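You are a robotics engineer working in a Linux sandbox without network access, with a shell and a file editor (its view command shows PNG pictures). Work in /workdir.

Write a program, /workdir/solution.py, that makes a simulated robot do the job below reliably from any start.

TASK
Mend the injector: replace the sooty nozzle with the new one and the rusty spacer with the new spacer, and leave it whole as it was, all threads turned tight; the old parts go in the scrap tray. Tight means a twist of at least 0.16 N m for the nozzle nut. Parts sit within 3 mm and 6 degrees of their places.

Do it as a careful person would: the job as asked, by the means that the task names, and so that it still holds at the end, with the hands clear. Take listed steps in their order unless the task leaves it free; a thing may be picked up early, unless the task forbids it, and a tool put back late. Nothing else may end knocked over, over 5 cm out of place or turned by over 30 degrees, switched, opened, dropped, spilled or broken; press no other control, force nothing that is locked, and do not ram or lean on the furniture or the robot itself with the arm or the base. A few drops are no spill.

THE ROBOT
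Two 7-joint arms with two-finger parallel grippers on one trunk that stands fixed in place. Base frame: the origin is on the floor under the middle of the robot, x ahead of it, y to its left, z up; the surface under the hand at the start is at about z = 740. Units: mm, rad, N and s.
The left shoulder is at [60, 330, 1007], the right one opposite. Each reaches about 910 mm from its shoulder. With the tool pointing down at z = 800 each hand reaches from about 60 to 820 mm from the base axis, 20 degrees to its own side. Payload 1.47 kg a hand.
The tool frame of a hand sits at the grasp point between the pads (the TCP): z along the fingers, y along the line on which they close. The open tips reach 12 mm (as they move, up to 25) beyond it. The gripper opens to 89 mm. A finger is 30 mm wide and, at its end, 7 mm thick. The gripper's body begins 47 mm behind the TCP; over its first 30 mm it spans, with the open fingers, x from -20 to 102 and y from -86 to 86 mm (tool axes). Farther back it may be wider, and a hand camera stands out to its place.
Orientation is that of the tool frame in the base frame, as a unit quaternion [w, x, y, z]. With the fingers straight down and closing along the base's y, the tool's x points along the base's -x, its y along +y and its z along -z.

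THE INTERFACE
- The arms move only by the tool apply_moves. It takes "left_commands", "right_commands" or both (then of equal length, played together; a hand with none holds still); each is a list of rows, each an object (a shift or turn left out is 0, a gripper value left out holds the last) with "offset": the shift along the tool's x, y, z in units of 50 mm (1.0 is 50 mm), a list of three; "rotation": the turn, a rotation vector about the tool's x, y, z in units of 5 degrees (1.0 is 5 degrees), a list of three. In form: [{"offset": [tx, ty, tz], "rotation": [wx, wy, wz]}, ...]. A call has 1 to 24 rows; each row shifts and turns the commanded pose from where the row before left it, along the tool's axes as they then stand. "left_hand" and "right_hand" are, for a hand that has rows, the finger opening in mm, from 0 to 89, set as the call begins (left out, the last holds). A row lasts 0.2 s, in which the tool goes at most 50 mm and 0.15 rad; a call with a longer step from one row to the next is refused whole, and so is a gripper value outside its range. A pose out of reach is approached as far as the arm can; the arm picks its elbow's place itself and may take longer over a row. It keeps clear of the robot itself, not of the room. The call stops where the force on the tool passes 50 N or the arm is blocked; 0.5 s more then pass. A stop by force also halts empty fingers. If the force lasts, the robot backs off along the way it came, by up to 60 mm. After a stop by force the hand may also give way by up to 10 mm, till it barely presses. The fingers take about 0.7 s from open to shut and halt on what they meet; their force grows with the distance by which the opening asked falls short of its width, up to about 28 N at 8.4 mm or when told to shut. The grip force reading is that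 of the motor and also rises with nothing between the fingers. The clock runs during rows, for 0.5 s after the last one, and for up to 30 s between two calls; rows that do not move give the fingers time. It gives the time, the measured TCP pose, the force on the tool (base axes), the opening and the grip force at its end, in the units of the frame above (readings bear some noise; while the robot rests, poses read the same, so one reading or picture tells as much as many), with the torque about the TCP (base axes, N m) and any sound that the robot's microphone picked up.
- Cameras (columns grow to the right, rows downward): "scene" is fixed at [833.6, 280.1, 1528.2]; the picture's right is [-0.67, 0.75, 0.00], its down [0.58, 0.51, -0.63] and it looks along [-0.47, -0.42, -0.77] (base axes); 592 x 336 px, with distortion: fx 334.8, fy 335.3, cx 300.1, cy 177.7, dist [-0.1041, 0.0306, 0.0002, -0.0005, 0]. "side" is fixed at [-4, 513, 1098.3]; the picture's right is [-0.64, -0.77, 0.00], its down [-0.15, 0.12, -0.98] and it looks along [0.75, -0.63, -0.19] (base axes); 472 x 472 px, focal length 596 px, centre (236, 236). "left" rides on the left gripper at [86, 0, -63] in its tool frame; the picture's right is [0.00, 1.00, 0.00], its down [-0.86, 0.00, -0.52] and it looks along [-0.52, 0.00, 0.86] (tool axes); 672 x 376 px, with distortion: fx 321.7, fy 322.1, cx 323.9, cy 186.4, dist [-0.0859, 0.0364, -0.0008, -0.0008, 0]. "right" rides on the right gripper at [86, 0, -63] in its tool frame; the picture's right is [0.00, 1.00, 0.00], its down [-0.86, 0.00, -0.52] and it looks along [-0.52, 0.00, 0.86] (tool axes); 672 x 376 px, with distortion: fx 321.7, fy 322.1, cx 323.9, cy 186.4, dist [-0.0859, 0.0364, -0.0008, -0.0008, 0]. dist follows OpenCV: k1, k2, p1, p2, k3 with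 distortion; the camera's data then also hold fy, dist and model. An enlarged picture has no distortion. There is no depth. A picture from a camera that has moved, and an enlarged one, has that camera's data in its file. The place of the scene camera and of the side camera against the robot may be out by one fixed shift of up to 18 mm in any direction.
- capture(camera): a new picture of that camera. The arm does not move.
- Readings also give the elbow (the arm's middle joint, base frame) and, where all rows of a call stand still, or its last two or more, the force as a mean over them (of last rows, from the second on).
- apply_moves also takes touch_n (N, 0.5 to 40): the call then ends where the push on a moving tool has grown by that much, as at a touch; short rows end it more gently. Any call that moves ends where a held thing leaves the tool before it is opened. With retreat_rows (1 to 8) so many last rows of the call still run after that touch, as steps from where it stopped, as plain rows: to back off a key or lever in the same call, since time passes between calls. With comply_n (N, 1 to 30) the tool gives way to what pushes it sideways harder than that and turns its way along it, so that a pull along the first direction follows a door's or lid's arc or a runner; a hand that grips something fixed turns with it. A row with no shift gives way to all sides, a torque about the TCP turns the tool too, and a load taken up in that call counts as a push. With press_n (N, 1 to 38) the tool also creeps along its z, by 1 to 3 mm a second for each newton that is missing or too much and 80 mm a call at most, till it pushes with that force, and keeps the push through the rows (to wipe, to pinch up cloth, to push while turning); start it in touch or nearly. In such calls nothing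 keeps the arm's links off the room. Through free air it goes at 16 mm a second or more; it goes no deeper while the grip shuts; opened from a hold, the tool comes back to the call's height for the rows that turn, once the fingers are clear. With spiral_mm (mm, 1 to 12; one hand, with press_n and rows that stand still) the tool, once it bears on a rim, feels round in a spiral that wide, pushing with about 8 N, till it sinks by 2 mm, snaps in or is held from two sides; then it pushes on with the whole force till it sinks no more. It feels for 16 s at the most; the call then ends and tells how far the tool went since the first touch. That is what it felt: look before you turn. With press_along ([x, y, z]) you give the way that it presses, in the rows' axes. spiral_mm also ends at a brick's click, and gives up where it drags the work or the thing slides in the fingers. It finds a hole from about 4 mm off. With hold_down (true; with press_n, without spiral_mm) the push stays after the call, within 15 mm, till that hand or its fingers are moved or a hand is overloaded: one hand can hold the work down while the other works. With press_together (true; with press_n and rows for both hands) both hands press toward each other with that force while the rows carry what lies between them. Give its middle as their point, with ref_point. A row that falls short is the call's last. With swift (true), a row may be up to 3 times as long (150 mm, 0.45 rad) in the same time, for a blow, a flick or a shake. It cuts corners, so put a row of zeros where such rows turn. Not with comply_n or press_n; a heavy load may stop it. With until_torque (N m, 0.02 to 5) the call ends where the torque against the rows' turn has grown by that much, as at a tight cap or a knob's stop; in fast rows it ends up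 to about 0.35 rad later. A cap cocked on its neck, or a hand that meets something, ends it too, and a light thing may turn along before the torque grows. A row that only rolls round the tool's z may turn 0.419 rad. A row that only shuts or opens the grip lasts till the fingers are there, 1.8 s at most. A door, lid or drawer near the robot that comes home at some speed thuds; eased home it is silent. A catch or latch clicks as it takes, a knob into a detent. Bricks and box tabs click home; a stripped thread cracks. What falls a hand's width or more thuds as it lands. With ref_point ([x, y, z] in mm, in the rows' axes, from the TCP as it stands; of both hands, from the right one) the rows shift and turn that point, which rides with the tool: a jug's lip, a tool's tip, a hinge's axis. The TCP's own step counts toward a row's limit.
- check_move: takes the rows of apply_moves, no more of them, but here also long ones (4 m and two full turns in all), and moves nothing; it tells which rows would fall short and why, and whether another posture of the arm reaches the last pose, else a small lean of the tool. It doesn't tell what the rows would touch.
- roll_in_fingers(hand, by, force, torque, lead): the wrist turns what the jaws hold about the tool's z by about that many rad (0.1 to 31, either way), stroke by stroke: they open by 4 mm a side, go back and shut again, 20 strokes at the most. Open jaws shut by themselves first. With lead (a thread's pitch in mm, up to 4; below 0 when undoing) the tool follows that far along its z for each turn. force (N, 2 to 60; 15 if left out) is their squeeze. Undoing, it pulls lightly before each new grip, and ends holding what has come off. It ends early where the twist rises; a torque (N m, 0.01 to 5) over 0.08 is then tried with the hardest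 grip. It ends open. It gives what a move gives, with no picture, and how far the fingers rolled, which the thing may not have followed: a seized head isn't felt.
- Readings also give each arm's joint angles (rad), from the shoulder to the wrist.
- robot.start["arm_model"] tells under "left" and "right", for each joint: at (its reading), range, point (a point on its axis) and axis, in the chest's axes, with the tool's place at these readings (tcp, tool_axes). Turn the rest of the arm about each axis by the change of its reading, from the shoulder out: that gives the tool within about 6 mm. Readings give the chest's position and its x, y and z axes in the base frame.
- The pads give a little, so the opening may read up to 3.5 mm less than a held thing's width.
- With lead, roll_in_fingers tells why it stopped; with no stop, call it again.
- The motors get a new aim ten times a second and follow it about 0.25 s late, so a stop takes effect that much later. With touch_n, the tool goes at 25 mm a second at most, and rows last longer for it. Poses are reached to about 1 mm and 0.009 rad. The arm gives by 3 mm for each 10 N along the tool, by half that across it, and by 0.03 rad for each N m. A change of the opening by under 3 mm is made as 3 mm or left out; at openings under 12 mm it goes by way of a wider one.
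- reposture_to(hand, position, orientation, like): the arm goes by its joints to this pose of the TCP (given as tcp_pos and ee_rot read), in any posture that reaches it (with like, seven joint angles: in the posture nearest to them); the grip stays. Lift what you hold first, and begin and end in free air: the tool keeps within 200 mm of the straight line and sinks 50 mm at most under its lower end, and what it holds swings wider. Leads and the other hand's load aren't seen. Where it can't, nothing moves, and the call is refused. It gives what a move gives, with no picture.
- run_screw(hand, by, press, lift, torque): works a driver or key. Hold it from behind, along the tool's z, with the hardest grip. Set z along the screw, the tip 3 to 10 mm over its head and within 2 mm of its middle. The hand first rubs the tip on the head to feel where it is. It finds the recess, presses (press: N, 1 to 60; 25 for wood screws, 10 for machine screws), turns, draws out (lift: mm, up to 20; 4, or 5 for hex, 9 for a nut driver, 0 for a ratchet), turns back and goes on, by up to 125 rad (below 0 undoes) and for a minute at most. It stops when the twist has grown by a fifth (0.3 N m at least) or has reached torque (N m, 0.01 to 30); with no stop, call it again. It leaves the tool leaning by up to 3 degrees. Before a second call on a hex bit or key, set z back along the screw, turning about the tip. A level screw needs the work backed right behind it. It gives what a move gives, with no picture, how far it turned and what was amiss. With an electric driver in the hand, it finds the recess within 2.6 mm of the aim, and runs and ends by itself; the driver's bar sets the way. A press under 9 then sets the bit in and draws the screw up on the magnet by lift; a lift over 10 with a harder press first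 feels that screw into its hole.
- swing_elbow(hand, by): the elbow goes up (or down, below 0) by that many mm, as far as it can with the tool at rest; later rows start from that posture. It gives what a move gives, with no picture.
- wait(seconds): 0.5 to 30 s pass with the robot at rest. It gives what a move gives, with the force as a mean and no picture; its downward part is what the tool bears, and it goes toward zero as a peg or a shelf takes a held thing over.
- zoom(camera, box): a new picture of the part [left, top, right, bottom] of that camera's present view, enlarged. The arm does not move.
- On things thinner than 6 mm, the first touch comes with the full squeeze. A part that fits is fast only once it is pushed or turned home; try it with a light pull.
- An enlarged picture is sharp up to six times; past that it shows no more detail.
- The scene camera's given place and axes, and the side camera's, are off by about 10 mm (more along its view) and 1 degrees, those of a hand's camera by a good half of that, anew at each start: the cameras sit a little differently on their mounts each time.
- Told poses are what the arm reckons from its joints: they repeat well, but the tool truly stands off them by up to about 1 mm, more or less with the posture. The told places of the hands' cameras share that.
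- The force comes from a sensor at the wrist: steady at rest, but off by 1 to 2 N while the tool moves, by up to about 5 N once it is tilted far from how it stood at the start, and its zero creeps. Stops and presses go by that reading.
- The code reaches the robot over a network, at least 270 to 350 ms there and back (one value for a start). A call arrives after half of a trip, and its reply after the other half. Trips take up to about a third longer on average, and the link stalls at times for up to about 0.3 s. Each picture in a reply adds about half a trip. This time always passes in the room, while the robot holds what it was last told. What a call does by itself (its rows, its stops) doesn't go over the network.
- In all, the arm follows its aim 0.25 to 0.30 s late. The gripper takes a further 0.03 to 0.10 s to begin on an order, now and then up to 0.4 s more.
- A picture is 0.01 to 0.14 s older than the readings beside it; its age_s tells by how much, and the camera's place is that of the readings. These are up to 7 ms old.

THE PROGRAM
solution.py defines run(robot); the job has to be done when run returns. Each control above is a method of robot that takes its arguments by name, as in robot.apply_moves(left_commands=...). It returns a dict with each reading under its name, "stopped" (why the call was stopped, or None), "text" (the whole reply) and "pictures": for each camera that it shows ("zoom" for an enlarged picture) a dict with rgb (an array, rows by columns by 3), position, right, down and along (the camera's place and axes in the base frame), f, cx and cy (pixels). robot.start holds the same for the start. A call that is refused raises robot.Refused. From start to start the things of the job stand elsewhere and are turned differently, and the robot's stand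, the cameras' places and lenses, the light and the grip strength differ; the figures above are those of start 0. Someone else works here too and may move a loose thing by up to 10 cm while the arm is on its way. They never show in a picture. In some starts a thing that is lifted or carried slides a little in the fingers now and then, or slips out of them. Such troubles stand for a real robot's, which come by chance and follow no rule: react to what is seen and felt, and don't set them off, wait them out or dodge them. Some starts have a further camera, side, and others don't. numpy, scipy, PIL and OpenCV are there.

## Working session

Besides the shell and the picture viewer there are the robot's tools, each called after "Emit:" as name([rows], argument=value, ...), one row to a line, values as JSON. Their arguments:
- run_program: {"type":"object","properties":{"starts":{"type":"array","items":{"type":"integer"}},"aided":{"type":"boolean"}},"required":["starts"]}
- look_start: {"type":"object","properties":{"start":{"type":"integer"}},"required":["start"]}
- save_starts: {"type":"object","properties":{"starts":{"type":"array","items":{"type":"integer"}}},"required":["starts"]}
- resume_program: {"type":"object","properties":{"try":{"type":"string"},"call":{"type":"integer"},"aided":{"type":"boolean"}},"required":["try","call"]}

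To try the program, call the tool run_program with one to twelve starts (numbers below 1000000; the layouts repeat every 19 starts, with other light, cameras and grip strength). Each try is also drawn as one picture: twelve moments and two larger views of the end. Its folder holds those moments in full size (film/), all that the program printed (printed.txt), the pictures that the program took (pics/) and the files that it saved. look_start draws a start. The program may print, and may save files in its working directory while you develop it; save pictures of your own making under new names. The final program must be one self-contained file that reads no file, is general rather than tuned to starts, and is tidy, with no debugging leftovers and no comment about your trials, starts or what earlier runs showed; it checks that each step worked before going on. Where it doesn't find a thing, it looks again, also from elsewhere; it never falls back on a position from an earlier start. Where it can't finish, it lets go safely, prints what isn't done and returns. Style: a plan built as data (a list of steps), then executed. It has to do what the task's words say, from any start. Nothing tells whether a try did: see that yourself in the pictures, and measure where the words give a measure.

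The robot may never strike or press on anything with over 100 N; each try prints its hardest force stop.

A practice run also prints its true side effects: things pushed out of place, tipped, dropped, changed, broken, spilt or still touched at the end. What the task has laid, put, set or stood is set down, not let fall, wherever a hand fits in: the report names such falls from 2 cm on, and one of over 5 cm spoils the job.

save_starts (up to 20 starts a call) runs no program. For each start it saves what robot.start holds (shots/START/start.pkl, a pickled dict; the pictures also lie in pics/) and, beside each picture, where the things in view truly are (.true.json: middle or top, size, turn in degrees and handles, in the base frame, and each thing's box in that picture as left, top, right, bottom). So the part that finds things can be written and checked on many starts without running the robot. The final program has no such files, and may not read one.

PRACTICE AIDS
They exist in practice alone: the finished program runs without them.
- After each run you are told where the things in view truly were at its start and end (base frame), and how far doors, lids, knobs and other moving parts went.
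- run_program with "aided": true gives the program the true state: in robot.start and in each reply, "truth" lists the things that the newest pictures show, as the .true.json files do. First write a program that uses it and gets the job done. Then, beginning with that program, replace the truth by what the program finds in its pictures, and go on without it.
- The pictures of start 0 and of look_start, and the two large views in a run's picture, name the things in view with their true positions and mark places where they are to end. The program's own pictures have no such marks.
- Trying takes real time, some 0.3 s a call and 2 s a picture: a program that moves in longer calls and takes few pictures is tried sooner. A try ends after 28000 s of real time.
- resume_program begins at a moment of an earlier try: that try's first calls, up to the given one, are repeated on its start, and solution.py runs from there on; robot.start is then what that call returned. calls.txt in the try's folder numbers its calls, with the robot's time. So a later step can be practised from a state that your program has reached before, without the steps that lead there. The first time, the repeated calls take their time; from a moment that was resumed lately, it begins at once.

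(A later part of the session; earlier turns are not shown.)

Emit:
run_program(starts=[0,4,11,14,15,7], aided=true)

```text
start 0: the program ran to its end; ended at 120 s after 68 calls; force stops 0; side effects: none; picture: runs/007_start0/film.png
truly, at the start (base frame, mm): new spacer middle [579.0, -68.0, 746.0], turned 162.0 degrees; new nozzle middle [449.0, 122.0, 767.0], turned -9.0 degrees; nozzle nut middle [475.0, -30.0, 849.0], turned -90.0 degrees; sooty nozzle middle [475.0, -30.0, 874.0], turned -90.0 degrees; scrap tray top [505.0, -250.0, 744.0], turned -90.0 degrees; scrap tray middle [505.0, -250.0, 755.0], turned -90.0 degrees
truly, at the end (base frame, mm): new spacer middle [579.0, -68.0, 746.0], turned 162.0 degrees; new nozzle middle [449.0, 122.0, 767.0], turned -9.0 degrees; nozzle nut middle [475.0, -30.0, 849.0], turned -90.0 degrees; sooty nozzle middle [475.0, -30.0, 874.0], turned -90.0 degrees; scrap tray top [505.0, -250.0, 744.0], turned -90.0 degrees; scrap tray middle [505.0, -250.0, 755.0], turned -90.0 degrees; leaflet middle [768.0, 33.0, 873.0], turned -75.0 degrees
N', 'hardest press of base, trunk or arm so far: 147 N', 'stops so far: 2']
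l GO [ 385.  -30. 1049.] -6.38 t 99.8 p [ 396.8   -7.8 1047. ] yaw 0.26 z [ -0.94  -0.52 -99.99] F [-1.0, 1.5, -0.2] T [-0.1, -0.1, -0.04] open 88.8 0.0 j7 -2.1 elb [96.9, 296.1, 1299.9] ['the right forearm leant on something, up to 127 N', 'hardest press of base, trunk or arm so far: 147 N', 'stops so far: 3', 'stopped in row 13 (right hand): the arm was blocked (hand on the other arm); the commanded pose is now the measured one']
l GO [449. 122. 960.] -6.03 t 102.9 p [449.3 122.8 961.9] yaw 0.26 z [  -0.28    0.57 -100.  ] F [-0.5, -0.3, 0.2] T [0.06, -0.09, 0.01] open 88.8 0.2 j7 -2.295 elb [100.0, 344.0, 1301.9] ['hardest press of base, trunk or arm so far: 147 N', 'stops so far: 3']
l GO [449. 122. 960.] -4.83 t 106.6 p [448.7 122.8 960.4] yaw 1.45 z [   0.17    0.42 -100.  ] F [-0.1, -0.1, 0.1] T [0.03, -0.01, 0.0] open 88.8 0.0 j7 -1.121 elb [94.9, 337.9, 1302.0] ['hardest press of base, trunk or arm so far: 147 N', 'stops so far: 3']
l GO [475. -30. 949.] -6.26 t 111.4 p [475.5 -28.1 949.8] yaw 0.03 z [  -0.21    0.4  -100.  ] F [-0.3, 0.0, -0.2] T [0.0, -0.04, 0.0] open 20.0 0.1 j7 -2.545 elb [130.9, 208.9, 1270.1] ['hardest press of base, trunk or arm so far: 147 N', 'stops so far: 3']
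l GO [475. -30. 911.] 0.03 t 112.9 p [475.1 -28.5 910.7] yaw 0.02 z [  -0.     0.2 -100. ] F [-0.1, -0.2, -0.2] T [0.03, -0.03, 0.02] open 20.0 0.1 j7 -2.58 elb [132.9, 198.1, 1263.9] ['hardest press of base, trunk or arm so far: 147 N', 'stops so far: 3']
l GO [475. -30. 889.] 0.03 t 116.5 p [475.3 -29.3 899.3] yaw 0.03 z [  -0.     0.2 -100. ] F [-0.1, -0.5, 0.5] T [0.08, -0.04, 0.01] open 20.0 0.1 j7 -2.585 elb [135.0, 194.2, 1261.0] ['hardest press of base, trunk or arm so far: 147 N', 'stops so far: 3', "stopped in row 14 (left hand): the force on the tool changed by as much as was asked; the commanded pose now lies on the row's line, as far along as the tool got"]
l STILL {} t 117.9 p [475.3 -29.3 899.3] yaw 0.03 z [  -0.     0.2 -100. ] F [-0.18, -0.39, 0.26] T [0.06, -0.05, 0.01] open 20.0 0.0 j7 -2.585 elb [135.0, 194.2, 1261.0] ['hardest press of base, trunk or arm so far: 147 N', 'stops so far: 3']
l GO [ 475.  -30. 1049.] 0.03 t 119.8 p [ 474.6  -28.9 1048.5] yaw 0.03 z [   0.61   -0.39 -100.  ] F [0.0, -0.6, 0.0] T [0.09, 0.0, 0.02] open 88.8 0.0 j7 -2.512 elb [129.0, 224.9, 1277.0] ['hardest press of base, trunk or arm so far: 147 N', 'stops so far: 3']
real 70.97651886940002

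start 4: the program ran to its end; ended at 129 s after 72 calls; force stops 3, the hardest at 74 N; side effects: pressed on wallx- with the arm or base; picture: runs/007_start4/film.png
truly, at the start (base frame, mm): new spacer middle [376.0, 83.0, 746.0], turned 9.0 degrees; new nozzle middle [439.0, -96.0, 767.0], turned 153.0 degrees; nozzle nut middle [375.0, -30.0, 849.0], turned -90.0 degrees; sooty nozzle middle [375.0, -30.0, 874.0], turned -90.0 degrees; scrap tray top [514.0, 57.0, 744.0], turned -82.0 degrees; scrap tray middle [514.0, 57.0, 755.0], turned -82.0 degrees; shaft pedestal middle [411.0, 331.0, 749.0], turned -96.0 degrees; exhaust rocker middle [301.0, 325.0, 747.0], turned -6.0 degrees
truly, at the end (base frame, mm): new spacer middle [376.0, 83.0, 746.0], turned 9.0 degrees; new nozzle middle [439.0, -96.0, 767.0], turned 153.0 degrees; nozzle nut middle [375.0, -30.0, 849.0], turned -90.0 degrees; sooty nozzle middle [375.0, -30.0, 874.0], turned -90.0 degrees; scrap tray top [514.0, 57.0, 744.0], turned -82.0 degrees; scrap tray middle [514.0, 57.0, 755.0], turned -82.0 degrees; shaft pedestal middle [411.0, 331.0, 749.0], turned -96.0 degrees; exhaust rocker middle [301.0, 325.0, 747.0], turned -6.0 degrees; shaft nut middle [500.0, 340.0, 747.0], turned 90.0 degrees; leaflet middle [765.0, -142.0, 873.0], turned -83.0 degrees; exhaust rocker middle [299.0, 396.0, 747.0], turned 2.0 degrees
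assed its limit at 62 N (the readings are from after the stop) (hand on the other arm); the commanded pose is now the measured one']
l GO [376.  83. 960.] -6.21 t 99.5 p [378.6  84.3 963. ] yaw 0.06 z [  1.53   2.44 -99.96] F [0.0, 0.1, 0.0] T [-0.02, 0.0, 0.0] open 84.8 0.0 j7 -2.265 elb [78.9, 368.9, 1300.9] ['hardest press of base, trunk or arm so far: 142 N', 'stops so far: 9, the hardest at 74 N']
l GO [376.  83. 960.] -5.01 t 103.4 p [375.6  82.3 960.4] yaw 1.28 z [   0.24   -0.32 -100.  ] F [0.1, -0.2, -0.5] T [0.02, 0.0, 0.01] open 84.8 0.1 j7 -1.101 elb [69.8, 363.0, 1302.9] ['hardest press of base, trunk or arm so far: 142 N', 'stops so far: 9, the hardest at 74 N']
l GO [375. -30. 949.] -6.39 t 106.8 p [374.8   9.8 953.4] yaw 0.38 z [   0.27   -0.36 -100.  ] F [0.0, 0.5, 0.0] T [-0.07, 0.01, 0.0] open 19.6 0.0 j7 -1.946 elb [90.9, 310.0, 1301.9] ['left hand out of reach, approached as far as the arm can: row 8 (row 8: the arm would meet the other arm; short by 9.0 mm and 0.105 rad)', 'hardest press of base, trunk or arm so far: 142 N', 'stops so far: 9, the hardest at 74 N']
l GO [375. -30. 911.] 0.38 t 107.9 p [374.9   9.6 953.5] yaw 0.38 z [   0.51   -0.51 -100.  ] F [0.1, 0.3, -0.3] T [-0.05, 0.02, 0.0] open 19.6 0.0 j7 -1.944 elb [90.9, 310.0, 1301.9] ['left hand out of reach, approached as far as the arm can: row 1 (row 1: the arm would meet the other arm; short by 29.0 mm and 0.0 rad)', 'hardest press of base, trunk or arm so far: 142 N', 'stops so far: 9, the hardest at 74 N']
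l GO [375. -30. 889.] 0.38 t 126.6 p [374.9   9.6 953.6] yaw 0.38 z [   0.51   -0.51 -100.  ] F [0.0, 0.2, 0.1] T [-0.02, 0.0, 0.0] open 19.6 0.0 j7 -1.944 elb [90.9, 310.0, 1301.9] ['hardest press of base, trunk or arm so far: 142 N', 'stops so far: 9, the hardest at 74 N']
l STILL {} t 128.1 p [374.9   9.6 953.6] yaw 0.38 z [   0.51   -0.51 -100.  ] F [-0.02, 0.17, -0.01] T [-0.01, 0.0, 0.0] open 19.6 0.0 j7 -1.944 elb [90.9, 310.0, 1301.9] ['hardest press of base, trunk or arm so far: 142 N', 'stops so far: 9, the hardest at 74 N']
l GO [ 375.  -30. 1049.] 0.38 t 129.2 p [375.    9.4 953.4] yaw 0.38 z [   0.    0. -100.] F [-0.2, 0.3, 0.0] T [-0.04, -0.03, 0.01] open 88.4 0.0 j7 -1.948 elb [90.8, 308.1, 1301.8] ['left hand out of reach, approached as far as the arm can: row 1 (row 1: the arm would meet the other arm; short by 34.0 mm and 0.0 rad)', 'hardest press of base, trunk or arm so far: 142 N', 'stops so far: 9, the hardest at 74 N']
real 77.37093782424927

start 11: the program crashed; ended at 72 s after 44 calls; force stops 1, the hardest at 65 N; side effects: pressed on wallx- with the arm or base; picture: runs/007_start11/film.png
truly, at the start (base frame, mm): new spacer middle [487.0, -6.0, 746.0], turned -171.0 degrees; new nozzle middle [369.0, 189.0, 767.0], turned 143.0 degrees; nozzle nut middle [375.0, -30.0, 849.0], turned -90.0 degrees; sooty nozzle middle [375.0, -30.0, 874.0], turned -90.0 degrees; scrap tray top [405.0, -250.0, 744.0], turned -90.0 degrees; scrap tray middle [405.0, -250.0, 755.0], turned -90.0 degrees; shaft pedestal middle [411.0, 331.0, 749.0], turned -96.0 degrees; exhaust rocker middle [301.0, 325.0, 747.0], turned -6.0 degrees; shaft nut middle [500.0, 340.0, 747.0], turned 90.0 degrees; exhaust rocker middle [299.0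, 396.0, 747.0], turned 2.0 degrees
truly, at the end (base frame, mm): new spacer middle [487.0, -6.0, 746.0], turned -171.0 degrees; new nozzle middle [369.0, 189.0, 767.0], turned 143.0 degrees; nozzle nut middle [375.0, -30.0, 849.0], turned -90.0 degrees; sooty nozzle middle [375.0, -30.0, 874.0], turned -90.0 degrees; scrap tray top [405.0, -250.0, 744.0], turned -90.0 degrees; scrap tray middle [405.0, -250.0, 755.0], turned -90.0 degrees; shaft pedestal middle [411.0, 331.0, 749.0], turned -96.0 degrees; exhaust rocker middle [301.0, 325.0, 747.0], turned -6.0 degrees; leaflet middle [751.0, 61.0, 873.0], turned -91.0 degrees; shaft nut middle [500.0, 340.0, 747.0], turned 90.0 degrees
GO [ 375.  -30. 1049.] 0.02 t 61.7 p [ 375.   -31.1 1049.2] yaw 0.02 z [  -0.     0.2 -100. ] F [0.1, 0.0, -0.1] T [0.0, 0.01, 0.0] open 88.3 0.1 j7 -2.37 elb [73.0, -333.0, 1303.9] ['hardest press of base, trunk or arm so far: 62 N', 'stops so far: 2']
r GO [ 280. -330. 1130.] -0.74 t 64.2 p [ 349.7 -107.1 1068.4] yaw -0.17 z [   0.45    0.56 -100.  ] F [0.0, -0.3, -0.2] T [0.05, -0.01, 0.02] open 88.3 0.0 j7 -2.258 elb [22.0, -383.1, 1297.2] ['the right forearm leant on something, up to 37 N', 'hardest press of base, trunk or arm so far: 62 N', 'stops so far: 3', 'stopped in row 5 (right hand): the arm was blocked (forearm on something outside); the commanded pose is now the measured one']
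l GO [ 375.  -30. 1049.] -6.39 t 68.5 p [ 351.1   64.4 1068.4] yaw 0.10 z [  0.1   -2.   -99.98] F [-1.3, 1.4, -0.2] T [-0.16, -0.14, 0.02] open 88.8 0.1 j7 -2.236 elb [51.0, 370.0, 1302.0] ['the right forearm leant on something, up to 182 N', 'hardest press of base, trunk or arm so far: 181 N', 'stops so far: 4', 'stopped in row 11 (right hand): the arm was blocked (hand on the other arm); the commanded pose is now the measured one']
l GO [375. -30. 949.] -6.39 t 70.7 p [ 371.3   31.7 1022.2] yaw 0.01 z [  0.46 -15.16 -98.84] F [-0.5, 1.5, -1.8] T [-0.17, -0.06, 0.02] open 88.8 0.2 j7 -2.405 elb [61.0, 357.0, 1303.1] ['the right forearm leant on something, up to 66 N', 'hardest press of base, trunk or arm so far: 181 N', 'stops so far: 5, the hardest at 65 N', 'stopped in row 4 (right hand): the force on the tool passed its limit at 65 N (the readings are from after the stop) (hand on the other arm); the commanded pose is now the measured one']
Traceback (most recent call last):
  File "solution.py", line 82, in run
    p=c+[dx,dy,dz]; h.go(p,h.yaw_at(p,j)); h.look(c+[0,0,12],48,'calib')
                    ~~~~^^^^^^^^^^^^^^^^^
  File "solution.py", line 36, in go
    r=s.b.up(s.b.robot.apply_moves(**{h+'_commands':rows[k:k+24]},**kw))
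             ~~~~~~~~~~~~~~~~~~~~~^^^^^^^^^^^^^^^^^^^^^^^^^^^^^^^^^^^^^
Refused: row 1 steps farther than a row can; nothing moved

start 14: the program ran to its end; ended at 122 s after 69 calls; force stops 3, the hardest at 70 N; side effects: pressed on wallx- with the arm or base; picture: runs/007_start14/film.png
truly, at the start (base frame, mm): new spacer middle [522.0, -63.0, 746.0], turned 0.0 degrees; new nozzle middle [344.0, -147.0, 767.0], turned -139.0 degrees; nozzle nut middle [375.0, -30.0, 849.0], turned -90.0 degrees; sooty nozzle middle [375.0, -30.0, 874.0], turned -90.0 degrees; scrap tray top [405.0, -250.0, 744.0], turned -90.0 degrees; scrap tray middle [405.0, -250.0, 755.0], turned -90.0 degrees
truly, at the end (base frame, mm): new spacer middle [522.0, -63.0, 746.0], turned 0.0 degrees; new nozzle middle [344.0, -147.0, 767.0], turned -139.0 degrees; nozzle nut middle [375.0, -30.0, 849.0], turned -90.0 degrees; sooty nozzle middle [375.0, -30.0, 874.0], turned -90.0 degrees; scrap tray top [405.0, -250.0, 744.0], turned -90.0 degrees; scrap tray middle [405.0, -250.0, 755.0], turned -90.0 degrees
other arm); the commanded pose is now the measured one']
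l GO [ 315.   60. 1049.] -4.76 t 108.7 p [ 313.2   61.1 1047. ] yaw 1.55 z [  0.83  -1.7  -99.98] F [-0.2, -0.5, 0.1] T [0.07, -0.02, 0.0] open 88.8 0.1 j7 -0.972 elb [-28.0, 325.1, 1291.0] ['hardest press of base, trunk or arm so far: 207 N', 'stops so far: 7, the hardest at 70 N']
l GO [ 285.  -30. 1049.] -6.55 t 113.0 p [ 285.5  -29.7 1048.1] yaw -0.25 z [  0.47  -1.07 -99.99] F [0.2, 0.0, -0.2] T [0.0, 0.02, 0.0] open 88.8 0.0 j7 -2.461 elb [36.0, 319.9, 1304.0] ['hardest press of base, trunk or arm so far: 207 N', 'stops so far: 7, the hardest at 70 N']
l GO [375. -30. 949.] -6.39 t 115.0 p [348.4 -29.8 978.5] yaw -0.14 z [  1.34  -0.9  -99.99] F [-1.7, 0.3, 1.0] T [-0.06, -0.2, -0.02] open 20.1 0.0 j7 -2.402 elb [79.9, 296.0, 1301.9] ['left hand out of reach, approached as far as the arm can: row 3 (row 3: the arm would meet the other arm; short by 6.0 mm and 0.0 rad)', 'hardest press of base, trunk or arm so far: 207 N', 'stops so far: 7, the hardest at 70 N']
l GO [375. -30. 911.] -0.14 t 116.1 p [348.2 -29.5 978.3] yaw -0.14 z [  0.94  -0.87 -99.99] F [-2.3, 0.7, 0.2] T [-0.05, -0.23, -0.04] open 20.1 0.1 j7 -2.403 elb [80.9, 295.9, 1302.1] ['left hand out of reach, approached as far as the arm can: row 1 (row 1: the arm would meet the other arm; short by 24.0 mm and 0.0 rad)', 'hardest press of base, trunk or arm so far: 207 N', 'stops so far: 7, the hardest at 70 N']
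l GO [375. -30. 889.] -0.14 t 118.5 p [347.8 -30.9 978.2] yaw -0.14 z [  1.14  -0.88 -99.99] F [-0.3, 0.0, 0.2] T [-0.01, -0.03, 0.0] open 20.1 0.1 j7 -2.346 elb [94.0, 307.1, 1301.9] ['hardest press of base, trunk or arm so far: 207 N', 'stops so far: 7, the hardest at 70 N', "stopped in row 1 (left hand): the force on the tool changed by as much as was asked (hand on the other arm); the commanded pose now lies on the row's line, as far along as the tool got"]
l STILL {} t 120.0 p [347.9 -30.7 978.1] yaw -0.14 z [  0.94  -0.87 -99.99] F [-0.19, 0.03, 0.21] T [-0.01, -0.03, 0.0] open 20.1 0.0 j7 -2.349 elb [94.0, 305.9, 1302.1] ['hardest press of base, trunk or arm so far: 207 N', 'stops so far: 7, the hardest at 70 N']
l GO [ 375.  -30. 1049.] -0.14 t 121.4 p [ 367.2  -28.4 1039.7] yaw -0.17 z [  1.25   0.5  -99.99] F [-15.9, 8.4, -10.8] T [-0.39, -0.91, -0.41] open 88.8 0.1 j7 -2.416 elb [94.0, 301.2, 1301.0] ['hardest press of base, trunk or arm so far: 207 N', 'stops so far: 7, the hardest at 70 N']
real 72.06379890441895

start 15: the program ran to its end; ended at 123 s after 69 calls; force stops 0; side effects: none; picture: runs/007_start15/film.png
truly, at the start (base frame, mm): new spacer middle [380.0, 60.0, 746.0], turned -26.0 degrees; new nozzle middle [493.0, -6.0, 767.0], turned 45.0 degrees; nozzle nut middle [375.0, -130.0, 849.0], turned -90.0 degrees; sooty nozzle middle [375.0, -130.0, 874.0], turned -90.0 degrees; scrap tray top [405.0, -350.0, 744.0], turned -90.0 degrees; scrap tray middle [405.0, -350.0, 755.0], turned -90.0 degrees; shaft pedestal middle [411.0, 231.0, 749.0], turned -96.0 degrees; exhaust rocker middle [301.0, 225.0, 747.0], turned -6.0 degrees; shaft nut middle [500.0, 240.0, 747.0], turned 90.0 degrees; exhaust rocker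 middle [299.0, 296.0, 747.0], turned 2.0 degrees; exhaust rocker middle [414.0, 316.0, 747.0], turned 7.0 degrees
truly, at the end (base frame, mm): new spacer middle [380.0, 60.0, 746.0], turned -26.0 degrees; new nozzle middle [493.0, -6.0, 767.0], turned 45.0 degrees; nozzle nut middle [375.0, -130.0, 849.0], turned -90.0 degrees; sooty nozzle middle [375.0, -130.0, 874.0], turned -90.0 degrees; scrap tray top [405.0, -350.0, 744.0], turned -90.0 degrees; scrap tray middle [405.0, -350.0, 755.0], turned -90.0 degrees; leaflet middle [687.0, -146.0, 873.0], turned -109.0 degrees
[]
l GO [ 375. -130.  949.] -1.71 t 89.3 p [ 374.7 -129.2  948.6] yaw -1.71 z [   0.    0. -100.] F [-0.4, 0.1, -0.2] T [-0.02, -0.06, 0.0] open 88.7 0.2 j7 2.342 elb [123.0, 206.0, 1270.1] []
l GO [ 375. -130. 1049.] -1.71 t 91.2 p [ 375.  -130.1 1047.8] yaw -1.71 z [   0.    0. -100.] F [-0.3, -0.1, -0.6] T [0.03, -0.03, -0.02] open 88.7 0.2 j7 2.353 elb [121.9, 214.1, 1273.8] []
l GO [ 315.  -40. 1049.] -3.31 t 95.1 p [ 315.3  -39.9 1048.7] yaw 2.98 z [  -0.23   -0.38 -100.  ] F [-0.1, 0.3, 0.0] T [-0.03, -0.02, 0.0] open 88.7 0.0 j7 0.813 elb [75.9, 315.0, 1304.1] []
l GO [ 315.  -40. 1049.] -4.91 t 99.1 p [ 315.3  -39.9 1048.6] yaw 1.37 z [  -0.13    0.15 -100.  ] F [-0.2, 0.3, 0.2] T [-0.05, -0.04, 0.01] open 88.7 0.1 j7 -0.789 elb [77.0, 313.9, 1303.9] []
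l GO [ 285. -130. 1049.] -6.66 t 103.3 p [ 285.2 -130.  1048.7] yaw -0.37 z [   0.04    0.2  -100.  ] F [-0.3, 0.4, 0.5] T [-0.04, -0.07, 0.01] open 88.7 0.0 j7 -2.405 elb [95.9, 253.1, 1292.0] []
l GO [380.  60. 960.] -6.24 t 106.0 p [379.3  60.3 960. ] yaw 0.04 z [  -0.19   -0.4  -100.  ] F [-0.3, 0.1, -0.3] T [0.0, -0.05, 0.01] open 88.7 0.0 j7 -2.358 elb [73.3, 338.0, 1304.0] []
l GO [380.  60. 960.] -5.04 t 110.0 p [379.9  60.5 959.7] yaw 1.24 z [  -0.23    0.33 -100.  ] F [0.0, 0.0, -0.1] T [0.02, -0.01, 0.0] open 88.7 0.0 j7 -1.171 elb [70.1, 332.9, 1304.0] []
l GO [ 375. -130.  949.] -6.51 t 114.2 p [ 375.4 -129.8  948. ] yaw -0.23 z [  -0.15    0.42 -100.  ] F [-0.3, 0.7, 0.0] T [-0.09, -0.03, 0.0] open 19.6 0.0 j7 -2.416 elb [135.1, 212.1, 1269.9] []
l GO [ 375. -130.  911.] -0.23 t 115.5 p [ 375.7 -129.8  910.7] yaw -0.23 z [   0.02    0.2  -100.  ] F [-0.6, 0.5, 0.2] T [-0.07, -0.09, 0.01] open 19.6 0.1 j7 -2.414 elb [139.9, 204.9, 1265.0] []
l GO [ 375. -130.  889.] -0.23 t 119.1 p [ 375.5 -130.1  899.6] yaw -0.23 z [   0.02    0.2  -100.  ] F [-0.1, 0.4, 0.8] T [-0.02, -0.01, 0.02] open 19.6 0.1 j7 -2.414 elb [142.1, 202.9, 1263.0] ["stopped in row 14 (left hand): the force on the tool changed by as much as was asked; the commanded pose now lies on the row's line, as far along as the tool got"]
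l STILL {} t 120.6 p [ 375.5 -130.2  899.6] yaw -0.23 z [   0.02    0.2  -100.  ] F [-0.24, 0.16, 0.48] T [-0.01, 0.0, 0.01] open 19.6 0.2 j7 -2.414 elb [142.1, 202.9, 1263.0] []
l GO [ 375. -130. 1049.] -0.23 t 122.4 p [ 374.8 -129.8 1048.3] yaw -0.23 z [   0.22    0.18 -100.  ] F [0.1, 0.4, -0.6] T [-0.05, 0.0, 0.0] open 88.7 0.0 j7 -2.402 elb [131.9, 222.0, 1275.0] []
real 69.78733777999878

start 7: the program ran to its end; ended at 118 s after 68 calls; force stops 0; side effects: none; picture: runs/007_start7/film.png
truly, at the start (base frame, mm): new spacer middle [664.0, -119.0, 746.0], turned 46.0 degrees; new nozzle middle [512.0, -139.0, 767.0], turned 64.0 degrees; nozzle nut middle [575.0, -30.0, 849.0], turned -90.0 degrees; sooty nozzle middle [575.0, -30.0, 874.0], turned -90.0 degrees; scrap tray top [605.0, -250.0, 744.0], turned -90.0 degrees
truly, at the end (base frame, mm): new spacer middle [664.0, -119.0, 746.0], turned 46.0 degrees; new nozzle middle [512.0, -139.0, 767.0], turned 64.0 degrees; nozzle nut middle [575.0, -30.0, 849.0], turned -90.0 degrees; sooty nozzle middle [575.0, -30.0, 874.0], turned -90.0 degrees; scrap tray top [605.0, -250.0, 744.0], turned -90.0 degrees; scrap tray middle [605.0, -250.0, 755.0], turned -90.0 degrees; leaflet middle [923.0, 1.0, 873.0], turned -74.0 degrees
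-30. 1049.] -1.35 t 95.0 p [ 574.9  -30.3 1048.4] yaw -1.35 z [   0.44   -0.09 -100.  ] F [0.3, -0.2, -0.5] T [0.05, 0.05, 0.0] open 88.7 0.1 j7 2.175 elb [206.2, 160.1, 1202.9] ['the right forearm leant on something, up to 7 N', 'stops so far: 1']
l GO [ 515.   60. 1049.] -2.88 t 98.9 p [ 514.8   58.3 1048.8] yaw -2.88 z [  -0.62    0.12 -100.  ] F [0.3, -0.4, -0.2] T [0.05, 0.04, 0.0] open 88.7 0.0 j7 0.695 elb [134.0, 246.1, 1282.9] ['the right forearm leant on something, up to 10 N', 'stops so far: 1']
l GO [ 515.   60. 1049.] -4.48 t 102.9 p [ 515.5   60.1 1048.9] yaw 1.80 z [  -0.25   -0.31 -100.  ] F [0.4, -0.5, -0.7] T [0.08, 0.06, 0.0] open 88.7 0.1 j7 -0.885 elb [135.9, 256.0, 1285.2] ['the right forearm leant on something, up to 8 N', 'stops so far: 1']
l GO [ 485.  -30. 1049.] -6.24 t 107.2 p [ 484.9  -31.1 1048.8] yaw 0.04 z [   0.2    0.  -100. ] F [0.5, -0.4, -0.2] T [0.06, 0.07, 0.01] open 88.7 0.1 j7 -2.463 elb [147.1, 230.0, 1273.1] ['the right forearm leant on something, up to 7 N', 'stops so far: 1']
l GO [575. -30. 949.] -6.15 t 109.6 p [574.7 -29.1 947.8] yaw 0.14 z [  -0.04    0.6  -100.  ] F [0.6, 0.0, -0.6] T [0.01, 0.09, 0.01] open 19.7 0.0 j7 -2.512 elb [207.8, 185.9, 1221.0] ['the right forearm leant on something, up to 7 N', 'stops so far: 1']
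l GO [575. -30. 911.] 0.13 t 110.9 p [575.2 -29.9 910.8] yaw 0.13 z [   0.17    0.41 -100.  ] F [0.0, -0.3, -0.1] T [0.06, 0.0, 0.01] open 19.7 0.1 j7 -2.517 elb [211.0, 182.0, 1216.9] ['the right forearm leant on something, up to 6 N', 'stops so far: 1']
l GO [575. -30. 889.] 0.13 t 114.6 p [575.1 -30.4 899.6] yaw 0.13 z [   0.17    0.41 -100.  ] F [-0.3, -0.4, 0.1] T [0.08, 0.0, 0.0] open 19.7 0.0 j7 -2.517 elb [212.0, 181.0, 1215.0] ['the right forearm leant on something, up to 6 N', 'stops so far: 1', "stopped in row 14 (left hand): the force on the tool changed by as much as was asked; the commanded pose now lies on the row's line, as far along as the tool got"]
l STILL {} t 116.1 p [575.2 -30.5 899.6] yaw 0.13 z [   0.17    0.41 -100.  ] F [-0.23, -0.54, -0.06] T [0.07, -0.02, 0.0] open 19.7 0.1 j7 -2.517 elb [212.0, 181.0, 1215.0] ['the right forearm leant on something, up to 5 N', 'stops so far: 1']
l GO [ 575.  -30. 1049.] 0.13 t 118.0 p [ 575.4  -28.8 1048.1] yaw 0.14 z [   0.03   -0.4  -100.  ] F [-0.1, -0.6, -0.7] T [0.09, -0.01, 0.0] open 88.7 0.0 j7 -2.48 elb [221.0, 194.1, 1217.0] ['the right forearm leant on something, up to 6 N', 'stops so far: 1']
real 72.31790566444397
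```

```bash
cd /workdir; ls runs; cut -c1-260 runs/*_start14/printed.txt; grep -h "STILL\|real" runs/0*/printed.txt | cut -c1-150
```

```text
002_start0
003_start0
004_start0
005_start0
006_start0
007_start0
007_start11
007_start14
007_start15
007_start4
007_start7
l GO [ 450.  200. 1130.] -5.96 t 1.5 p [ 450.   200.1 1130.3] yaw 0.32 z [   0.06   -0.39 -100.  ] F [-0.4, 0.1, -0.1] T [-0.01, -0.06, 0.0] open 88.8 0.1 j7 -2.477 elb [54.0, 340.1, 1304.0] []
r GO [ 450. -200. 1130.] -0.32 t 13.0 p [ 449.3 -200.1 1130.4] yaw -0.32 z [   0.17   -0.23 -100.  ] F [0.0, -0.1, -0.2] T [0.01, -0.01, 0.0] open 88.8 0.1 j7 -2.532 elb [48.0, -324.0, 1304.1] []
l GO [ 280.  200. 1130.] -6.18 t 15.5 p [ 279.3  199.9 1129.8] yaw 0.11 z [   0.19    0.21 -100.  ] F [-0.1, -0.3, 0.4] T [0.04, -0.02, 0.0] open 88.8 0.1 j7 -2.487 elb [-70.3, 410.9, 1262.0] []
r GO [ 280. -200. 1130.] -0.11 t 18.7 p [ 281.3 -199.9 1129.7] yaw -0.11 z [  -0.62   -0.37 -100.  ] F [0.0, 0.1, -0.3] T [-0.01, 0.0, 0.01] open 88.8 0.0 j7 -2.66 elb [-93.0, -357.0, 1261.0] []
l GO [ 280.  330. 1130.] -5.54 t 21.0 p [ 279.8  330.4 1130.4] yaw 0.75 z [  -0.19   -0.07 -100.  ] F [-0.6, -0.3, 0.1] T [0.04, -0.09, 0.0] open 88.8 0.0 j7 -2.227 elb [-115.0, 390.1, 1240.1] []
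r GO [ 375.  -30. 1049.] 0.02 t 24.1 p [ 374.2  -31.3 1050.3] yaw 0.02 z [   0.2    0.  -100. ] F [-0.1, -0.1, -0.1] T [0.02, -0.02, 0.0] open 88.8 0.1 j7 -2.468 elb [48.9, -309.1, 1304.0] []
r GO [375. -30. 949.] 0.02 t 26.0 p [373.6 -30.  949.6] yaw 0.02 z [   0.    -0.2 -100. ] F [-0.1, 0.1, 0.1] T [-0.01, -0.03, 0.01] open 88.8 0.2 j7 -2.445 elb [66.9, -302.9, 1302.9] []
r GO [375. -30. 949.] -1.58 t 30.8 p [374.4 -29.2 948.7] yaw -1.58 z [  -0.14   -0.14 -100.  ] F [-0.2, -0.1, -0.1] T [0.02, -0.03, 0.01] open 88.8 0.0 j7 -0.848 elb [68.0, -301.0, 1303.0] []
r GO [375. -30. 949.] -3.18 t 34.7 p [374.3 -29.3 948.9] yaw 3.10 z [  -0.19    0.4  -100.  ] F [0.1, -0.1, 0.0] T [0.02, 0.01, 0.0] open 88.8 0.1 j7 0.737 elb [65.0, -299.0, 1302.9] []
r GO [375. -30. 949.] -4.78 t 38.7 p [374.3 -29.7 949.1] yaw 1.50 z [  -0.42    0.16 -100.  ] F [0.0, 0.0, -0.2] T [0.01, -0.01, 0.01] open 88.8 0.1 j7 2.309 elb [59.1, -292.1, 1302.2] []
r GO [ 375.  -30. 1049.] -4.78 t 40.6 p [ 374.4  -30.3 1048.9] yaw 1.50 z [  -0.14    0.15 -100.  ] F [-0.2, -0.1, -0.5] T [0.01, -0.02, 0.0] open 88.8 0.0 j7 2.271 elb [37.9, -293.1, 1301.9] []
r GO [ 315. -120. 1049.] -3.25 t 44.4 p [ 314.2 -119.3 1048.6] yaw 3.03 z [   0.01    0.2  -100.  ] F [-0.3, 0.4, -0.2] T [-0.05, -0.04, 0.0] open 88.8 0.1 j7 0.621 elb [-50.9, -341.1, 1283.1] []
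r GO [ 315. -120. 1049.] -1.65 t 48.4 p [ 314.6 -119.2 1048.9] yaw -1.65 z [   0.15    0.14 -100.  ] F [-0.1, -0.1, 0.0] T [0.01, -0.01, 0.01] open 88.8 0.0 j7 -0.84 elb [-23.0, -381.0, 1288.0] []
r GO [ 285.  -30. 1049.] 0.19 t 52.8 p [ 285.2  -29.3 1048.2] yaw 0.19 z [   0.44   -0.36 -100.  ] F [0.1, -0.2, 0.0] T [0.03, 0.0, 0.0] open 88.8 0.1 j7 -2.382 elb [33.0, -374.0, 1300.1] []
r GO [522. -63. 960.] -0.22 t 56.5 p [521.4 -63.5 959.7] yaw -0.22 z [  -0.15    0.42 -100.  ] F [0.1, 0.0, 0.0] T [0.0, 0.01, 0.01] open 88.8 0.0 j7 -2.44 elb [151.8, -262.1, 1282.1] []
r GO [522. -63. 960.] -1.42 t 61.1 p [522.1 -63.7 959.6] yaw -1.41 z [  -0.17    0.41 -100.  ] F [0.0, 0.0, -0.2] T [0.0, -0.01, 0.0] open 88.8 0.1 j7 -1.262 elb [150.9, -258.0, 1280.8] []
r GO [ 344. -147.  960.] -0.17 t 65.8 p [ 363.  -132.9  956.2] yaw -0.31 z [ -0.05  -1.61 -99.99] F [-0.1, -0.4, -0.1] T [0.05, -0.02, 0.0] open 88.8 0.1 j7 -2.168 elb [32.0, -376.0, 1299.9] ['the right forearm leant on something, up to 142 N', 'hardest press 
r GO [ 344. -147.  960.] -1.37 t 69.5 p [ 343.6 -146.7  959.2] yaw -1.37 z [  -0.15    0.13 -100.  ] F [-0.2, -0.1, 0.0] T [0.02, -0.03, 0.0] open 88.8 0.0 j7 -1.18 elb [-1.9, -378.0, 1294.1] ['hardest press of base, trunk or arm so far: 140 N', 'stops so far:
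r GO [375. -30. 949.] 0.02 t 73.6 p [374.9 -30.2 948.4] yaw 0.02 z [  -0.2   -0.  -100. ] F [0.1, -0.2, 0.1] T [0.01, 0.0, 0.01] open 19.5 0.0 j7 -2.393 elb [80.1, -314.0, 1304.1] ['hardest press of base, trunk or arm so far: 140 N', 'stops so far: 1']
r GO [375. -30. 911.] 0.02 t 74.9 p [375.2 -30.  911.1] yaw 0.02 z [  -0.2   -0.2 -100. ] F [-0.1, -0.2, 0.3] T [0.03, -0.01, 0.0] open 19.5 0.0 j7 -2.396 elb [88.9, -304.0, 1302.2] ['hardest press of base, trunk or arm so far: 140 N', 'stops so far: 1']
r GO [375. -30. 889.] 0.02 t 78.5 p [375.1 -30.1 899.6] yaw 0.02 z [  -0.2   -0.2 -100. ] F [0.0, -0.3, 0.5] T [0.02, 0.0, 0.0] open 19.5 0.0 j7 -2.396 elb [92.9, -300.1, 1301.1] ['hardest press of base, trunk or arm so far: 140 N', 'stops so far: 1', "stopped
r STILL {} t 79.9 p [375.1 -30.  899.6] yaw 0.02 z [  -0.2   -0.  -100. ] F [-0.1, -0.19, 0.19] T [0.02, 0.01, 0.0] open 19.5 0.1 j7 -2.396 elb [92.9, -300.1, 1301.1] ['hardest press of base, trunk or arm so far: 140 N', 'stops so far: 1']
r GO [ 375.  -30. 1049.] 0.02 t 81.8 p [ 374.3  -30.3 1048.8] yaw 0.02 z [   0.    0. -100.] F [0.1, 0.2, -0.2] T [-0.02, 0.0, 0.01] open 88.4 0.0 j7 -2.388 elb [66.9, -327.0, 1305.1] ['hardest press of base, trunk or arm so far: 140 N', 'stops so far: 1']
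r GO [ 280. -330. 1130.] -0.74 t 83.5 p [ 343.2 -126.  1073.4] yaw -0.22 z [  -0.35    0.44 -100.  ] F [0.1, 0.0, 0.0] T [0.01, 0.01, 0.0] open 88.4 0.0 j7 -2.258 elb [6.1, -387.9, 1294.1] ['the right forearm leant on something, up to 28 N', 'hardest press of 
l GO [ 375.  -30. 1049.] -6.39 t 89.0 p [ 356.6   62.6 1066. ] yaw 0.09 z [ -0.11  -2.01 -99.98] F [0.2, -0.1, -0.3] T [0.02, 0.03, 0.0] open 88.8 0.1 j7 -2.36 elb [33.0, 341.0, 1303.1] ['the right forearm leant on something, up to 208 N', 'hardest press of ba
l GO [375. -30. 949.] -6.39 t 92.1 p [375.6   4.8 991.9] yaw -0.04 z [ -0.07  -3.2  -99.95] F [0.8, 3.1, -0.3] T [-0.17, 0.06, 0.02] open 88.4 0.1 j7 -2.419 elb [76.0, 307.9, 1303.0] ['left hand out of reach, approached as far as the arm can: row 5 (row 5: the
l GO [375. -30. 949.] -4.79 t 95.9 p [369.1 -29.2 953.1] yaw 1.36 z [  4.08  -4.41 -99.82] F [-14.7, 12.2, 5.2] T [-1.57, -1.42, -1.14] open 88.8 0.1 j7 -0.918 elb [91.1, 292.7, 1301.0] ['left hand out of reach, approached as far as the arm can: row 12 (row 12
l GO [375. -30. 949.] -3.19 t 97.8 p [363.1 -31.4 952.5] yaw 1.57 z [  4.24  -3.69 -99.84] F [-29.1, 15.2, 7.1] T [-2.02, -2.98, -1.91] open 88.8 0.1 j7 -0.698 elb [88.9, 293.0, 1300.9] ['left hand out of reach, approached as far as the arm can: row 3 (row 3: 
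l GO [375. -30. 949.] -1.59 t 100.6 p [358.9 -33.1 947.2] yaw 1.72 z [  5.94  -3.52 -99.76] F [-3.8, 3.6, -0.3] T [-0.34, -0.38, -0.26] open 88.8 0.1 j7 -0.539 elb [81.9, 289.0, 1300.9] ['hardest press of base, trunk or arm so far: 207 N', 'stops so far: 5, th
l GO [ 375.  -30. 1049.] -1.59 t 103.7 p [331.9 -55.  975.4] yaw 2.49 z [  7.54   3.56 -99.65] F [0.3, 0.8, 0.4] T [-0.09, 0.04, 0.02] open 88.8 0.0 j7 0.375 elb [86.9, 286.1, 1299.9] ['hardest press of base, trunk or arm so far: 207 N', 'stops so far: 6, the 
l GO [ 315.   60. 1049.] -3.16 t 105.6 p [312.6 -35.8 997.1] yaw 2.61 z [ -1.06   5.26 -99.86] F [-0.6, -1.8, 0.2] T [0.18, -0.07, 0.02] open 88.8 0.0 j7 0.382 elb [59.0, 288.1, 1301.8] ['hardest press of base, trunk or arm so far: 207 N', 'stops so far: 7, th
l GO [ 315.   60. 1049.] -4.76 t 108.7 p [ 313.2   61.1 1047. ] yaw 1.55 z [  0.83  -1.7  -99.98] F [-0.2, -0.5, 0.1] T [0.07, -0.02, 0.0] open 88.8 0.1 j7 -0.972 elb [-28.0, 325.1, 1291.0] ['hardest press of base, trunk or arm so far: 207 N', 'stops so far: 7
l GO [ 285.  -30. 1049.] -6.55 t 113.0 p [ 285.5  -29.7 1048.1] yaw -0.25 z [  0.47  -1.07 -99.99] F [0.2, 0.0, -0.2] T [0.0, 0.02, 0.0] open 88.8 0.0 j7 -2.461 elb [36.0, 319.9, 1304.0] ['hardest press of base, trunk or arm so far: 207 N', 'stops so far: 7, t
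l GO [375. -30. 949.] -6.39 t 115.0 p [348.4 -29.8 978.5] yaw -0.14 z [  1.34  -0.9  -99.99] F [-1.7, 0.3, 1.0] T [-0.06, -0.2, -0.02] open 20.1 0.0 j7 -2.402 elb [79.9, 296.0, 1301.9] ['left hand out of reach, approached as far as the arm can: row 3 (row 3: t
l GO [375. -30. 911.] -0.14 t 116.1 p [348.2 -29.5 978.3] yaw -0.14 z [  0.94  -0.87 -99.99] F [-2.3, 0.7, 0.2] T [-0.05, -0.23, -0.04] open 20.1 0.1 j7 -2.403 elb [80.9, 295.9, 1302.1] ['left hand out of reach, approached as far as the arm can: row 1 (row 1: 
l GO [375. -30. 889.] -0.14 t 118.5 p [347.8 -30.9 978.2] yaw -0.14 z [  1.14  -0.88 -99.99] F [-0.3, 0.0, 0.2] T [-0.01, -0.03, 0.0] open 20.1 0.1 j7 -2.346 elb [94.0, 307.1, 1301.9] ['hardest press of base, trunk or arm so far: 207 N', 'stops so far: 7, the 
l STILL {} t 120.0 p [347.9 -30.7 978.1] yaw -0.14 z [  0.94  -0.87 -99.99] F [-0.19, 0.03, 0.21] T [-0.01, -0.03, 0.0] open 20.1 0.0 j7 -2.349 elb [94.0, 305.9, 1302.1] ['hardest press of base, trunk or arm so far: 207 N', 'stops so far: 7, the hardest at 70 
l GO [ 375.  -30. 1049.] -0.14 t 121.4 p [ 367.2  -28.4 1039.7] yaw -0.17 z [  1.25   0.5  -99.99] F [-15.9, 8.4, -10.8] T [-0.39, -0.91, -0.41] open 88.8 0.1 j7 -2.416 elb [94.0, 301.2, 1301.0] ['hardest press of base, trunk or arm so far: 207 N', 'stops so f
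real 72.06379890441895
STILL {} t 266.5 p [474.6 -29.4 861.6] rot [0.11 0.11 0.  ] F [0.36, 0.39, 0.78] T [-0.02, 0.09, 0.0] open 23.2 27.9 j7 -2.356 []
STILL {} t 287.2 p [475.1 -29.7 879.6] rot [0.11 0.11 0.  ] F [0.56, 0.22, 0.6] T [-0.02, 0.11, 0.0] open 0.0 23.2 j7 -2.365 []
STILL {} t 314.9 p [474.1 -29.  869.7] rot [0.11 0.11 0.11] F [-1.13, 1.98, 0.68] T [-0.02, 0.04, 0.0] open 33.5 27.7 j7 -2.347 []
r STILL {} t 63.0 p [475.5 -29.9 899.8] yaw -0.12 z [  -0.39    0.22 -100.  ] F [0.19, 0.33, 0.51] T [-0.03, 0.04, 0.0] open 19.7 0.0 j7 -2.471 elb [1
l STILL {} t 117.9 p [475.3 -29.3 899.3] yaw 0.03 z [  -0.     0.2 -100. ] F [-0.18, -0.39, 0.26] T [0.06, -0.05, 0.01] open 20.0 0.0 j7 -2.585 elb [1
real 70.97651886940002
r STILL {} t 59.8 p [374.8 -29.6 899.8] yaw 0.02 z [   0.    0. -100.] F [0.04, -0.19, -0.09] T [0.01, 0.03, 0.01] open 19.6 0.1 j7 -2.395 elb [93.0, 
r STILL {} t 79.9 p [375.1 -30.  899.6] yaw 0.02 z [  -0.2   -0.  -100. ] F [-0.1, -0.19, 0.19] T [0.02, 0.01, 0.0] open 19.5 0.1 j7 -2.396 elb [92.9,
l STILL {} t 120.0 p [347.9 -30.7 978.1] yaw -0.14 z [  0.94  -0.87 -99.99] F [-0.19, 0.03, 0.21] T [-0.01, -0.03, 0.0] open 20.1 0.0 j7 -2.349 elb [9
real 72.06379890441895
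r STILL {} t 67.2 p [ 374.9 -129.9  900.5] yaw -0.18 z [   0.38   -0.23 -100.  ] F [-0.01, 0.01, 0.17] T [0.0, 0.02, 0.01] open 20.1 0.1 j7 -2.384 elb
l STILL {} t 120.6 p [ 375.5 -130.2  899.6] yaw -0.23 z [   0.02    0.2  -100.  ] F [-0.24, 0.16, 0.48] T [-0.01, 0.0, 0.01] open 19.6 0.2 j7 -2.414 e
real 69.78733777999878
r STILL {} t 63.9 p [375.4 -30.6 898.9] yaw 0.02 z [   0.4    0.  -100. ] F [0.07, 0.01, -0.16] T [0.0, -0.02, 0.01] open 19.6 0.1 j7 -2.386 elb [92.8
l STILL {} t 128.1 p [374.9   9.6 953.6] yaw 0.38 z [   0.51   -0.51 -100.  ] F [-0.02, 0.17, -0.01] T [-0.01, 0.0, 0.0] open 19.6 0.0 j7 -1.944 elb [
real 77.37093782424927
r STILL {} t 68.5 p [575.1 -29.5 899.7] yaw -0.22 z [   0.02    0.2  -100.  ] F [-0.02, 0.17, 0.24] T [-0.04, 0.0, 0.01] open 20.1 0.0 j7 -2.466 elb [
l STILL {} t 116.1 p [575.2 -30.5 899.6] yaw 0.13 z [   0.17    0.41 -100.  ] F [-0.23, -0.54, -0.06] T [0.07, -0.02, 0.0] open 19.7 0.1 j7 -2.517 elb
real 72.31790566444397
```

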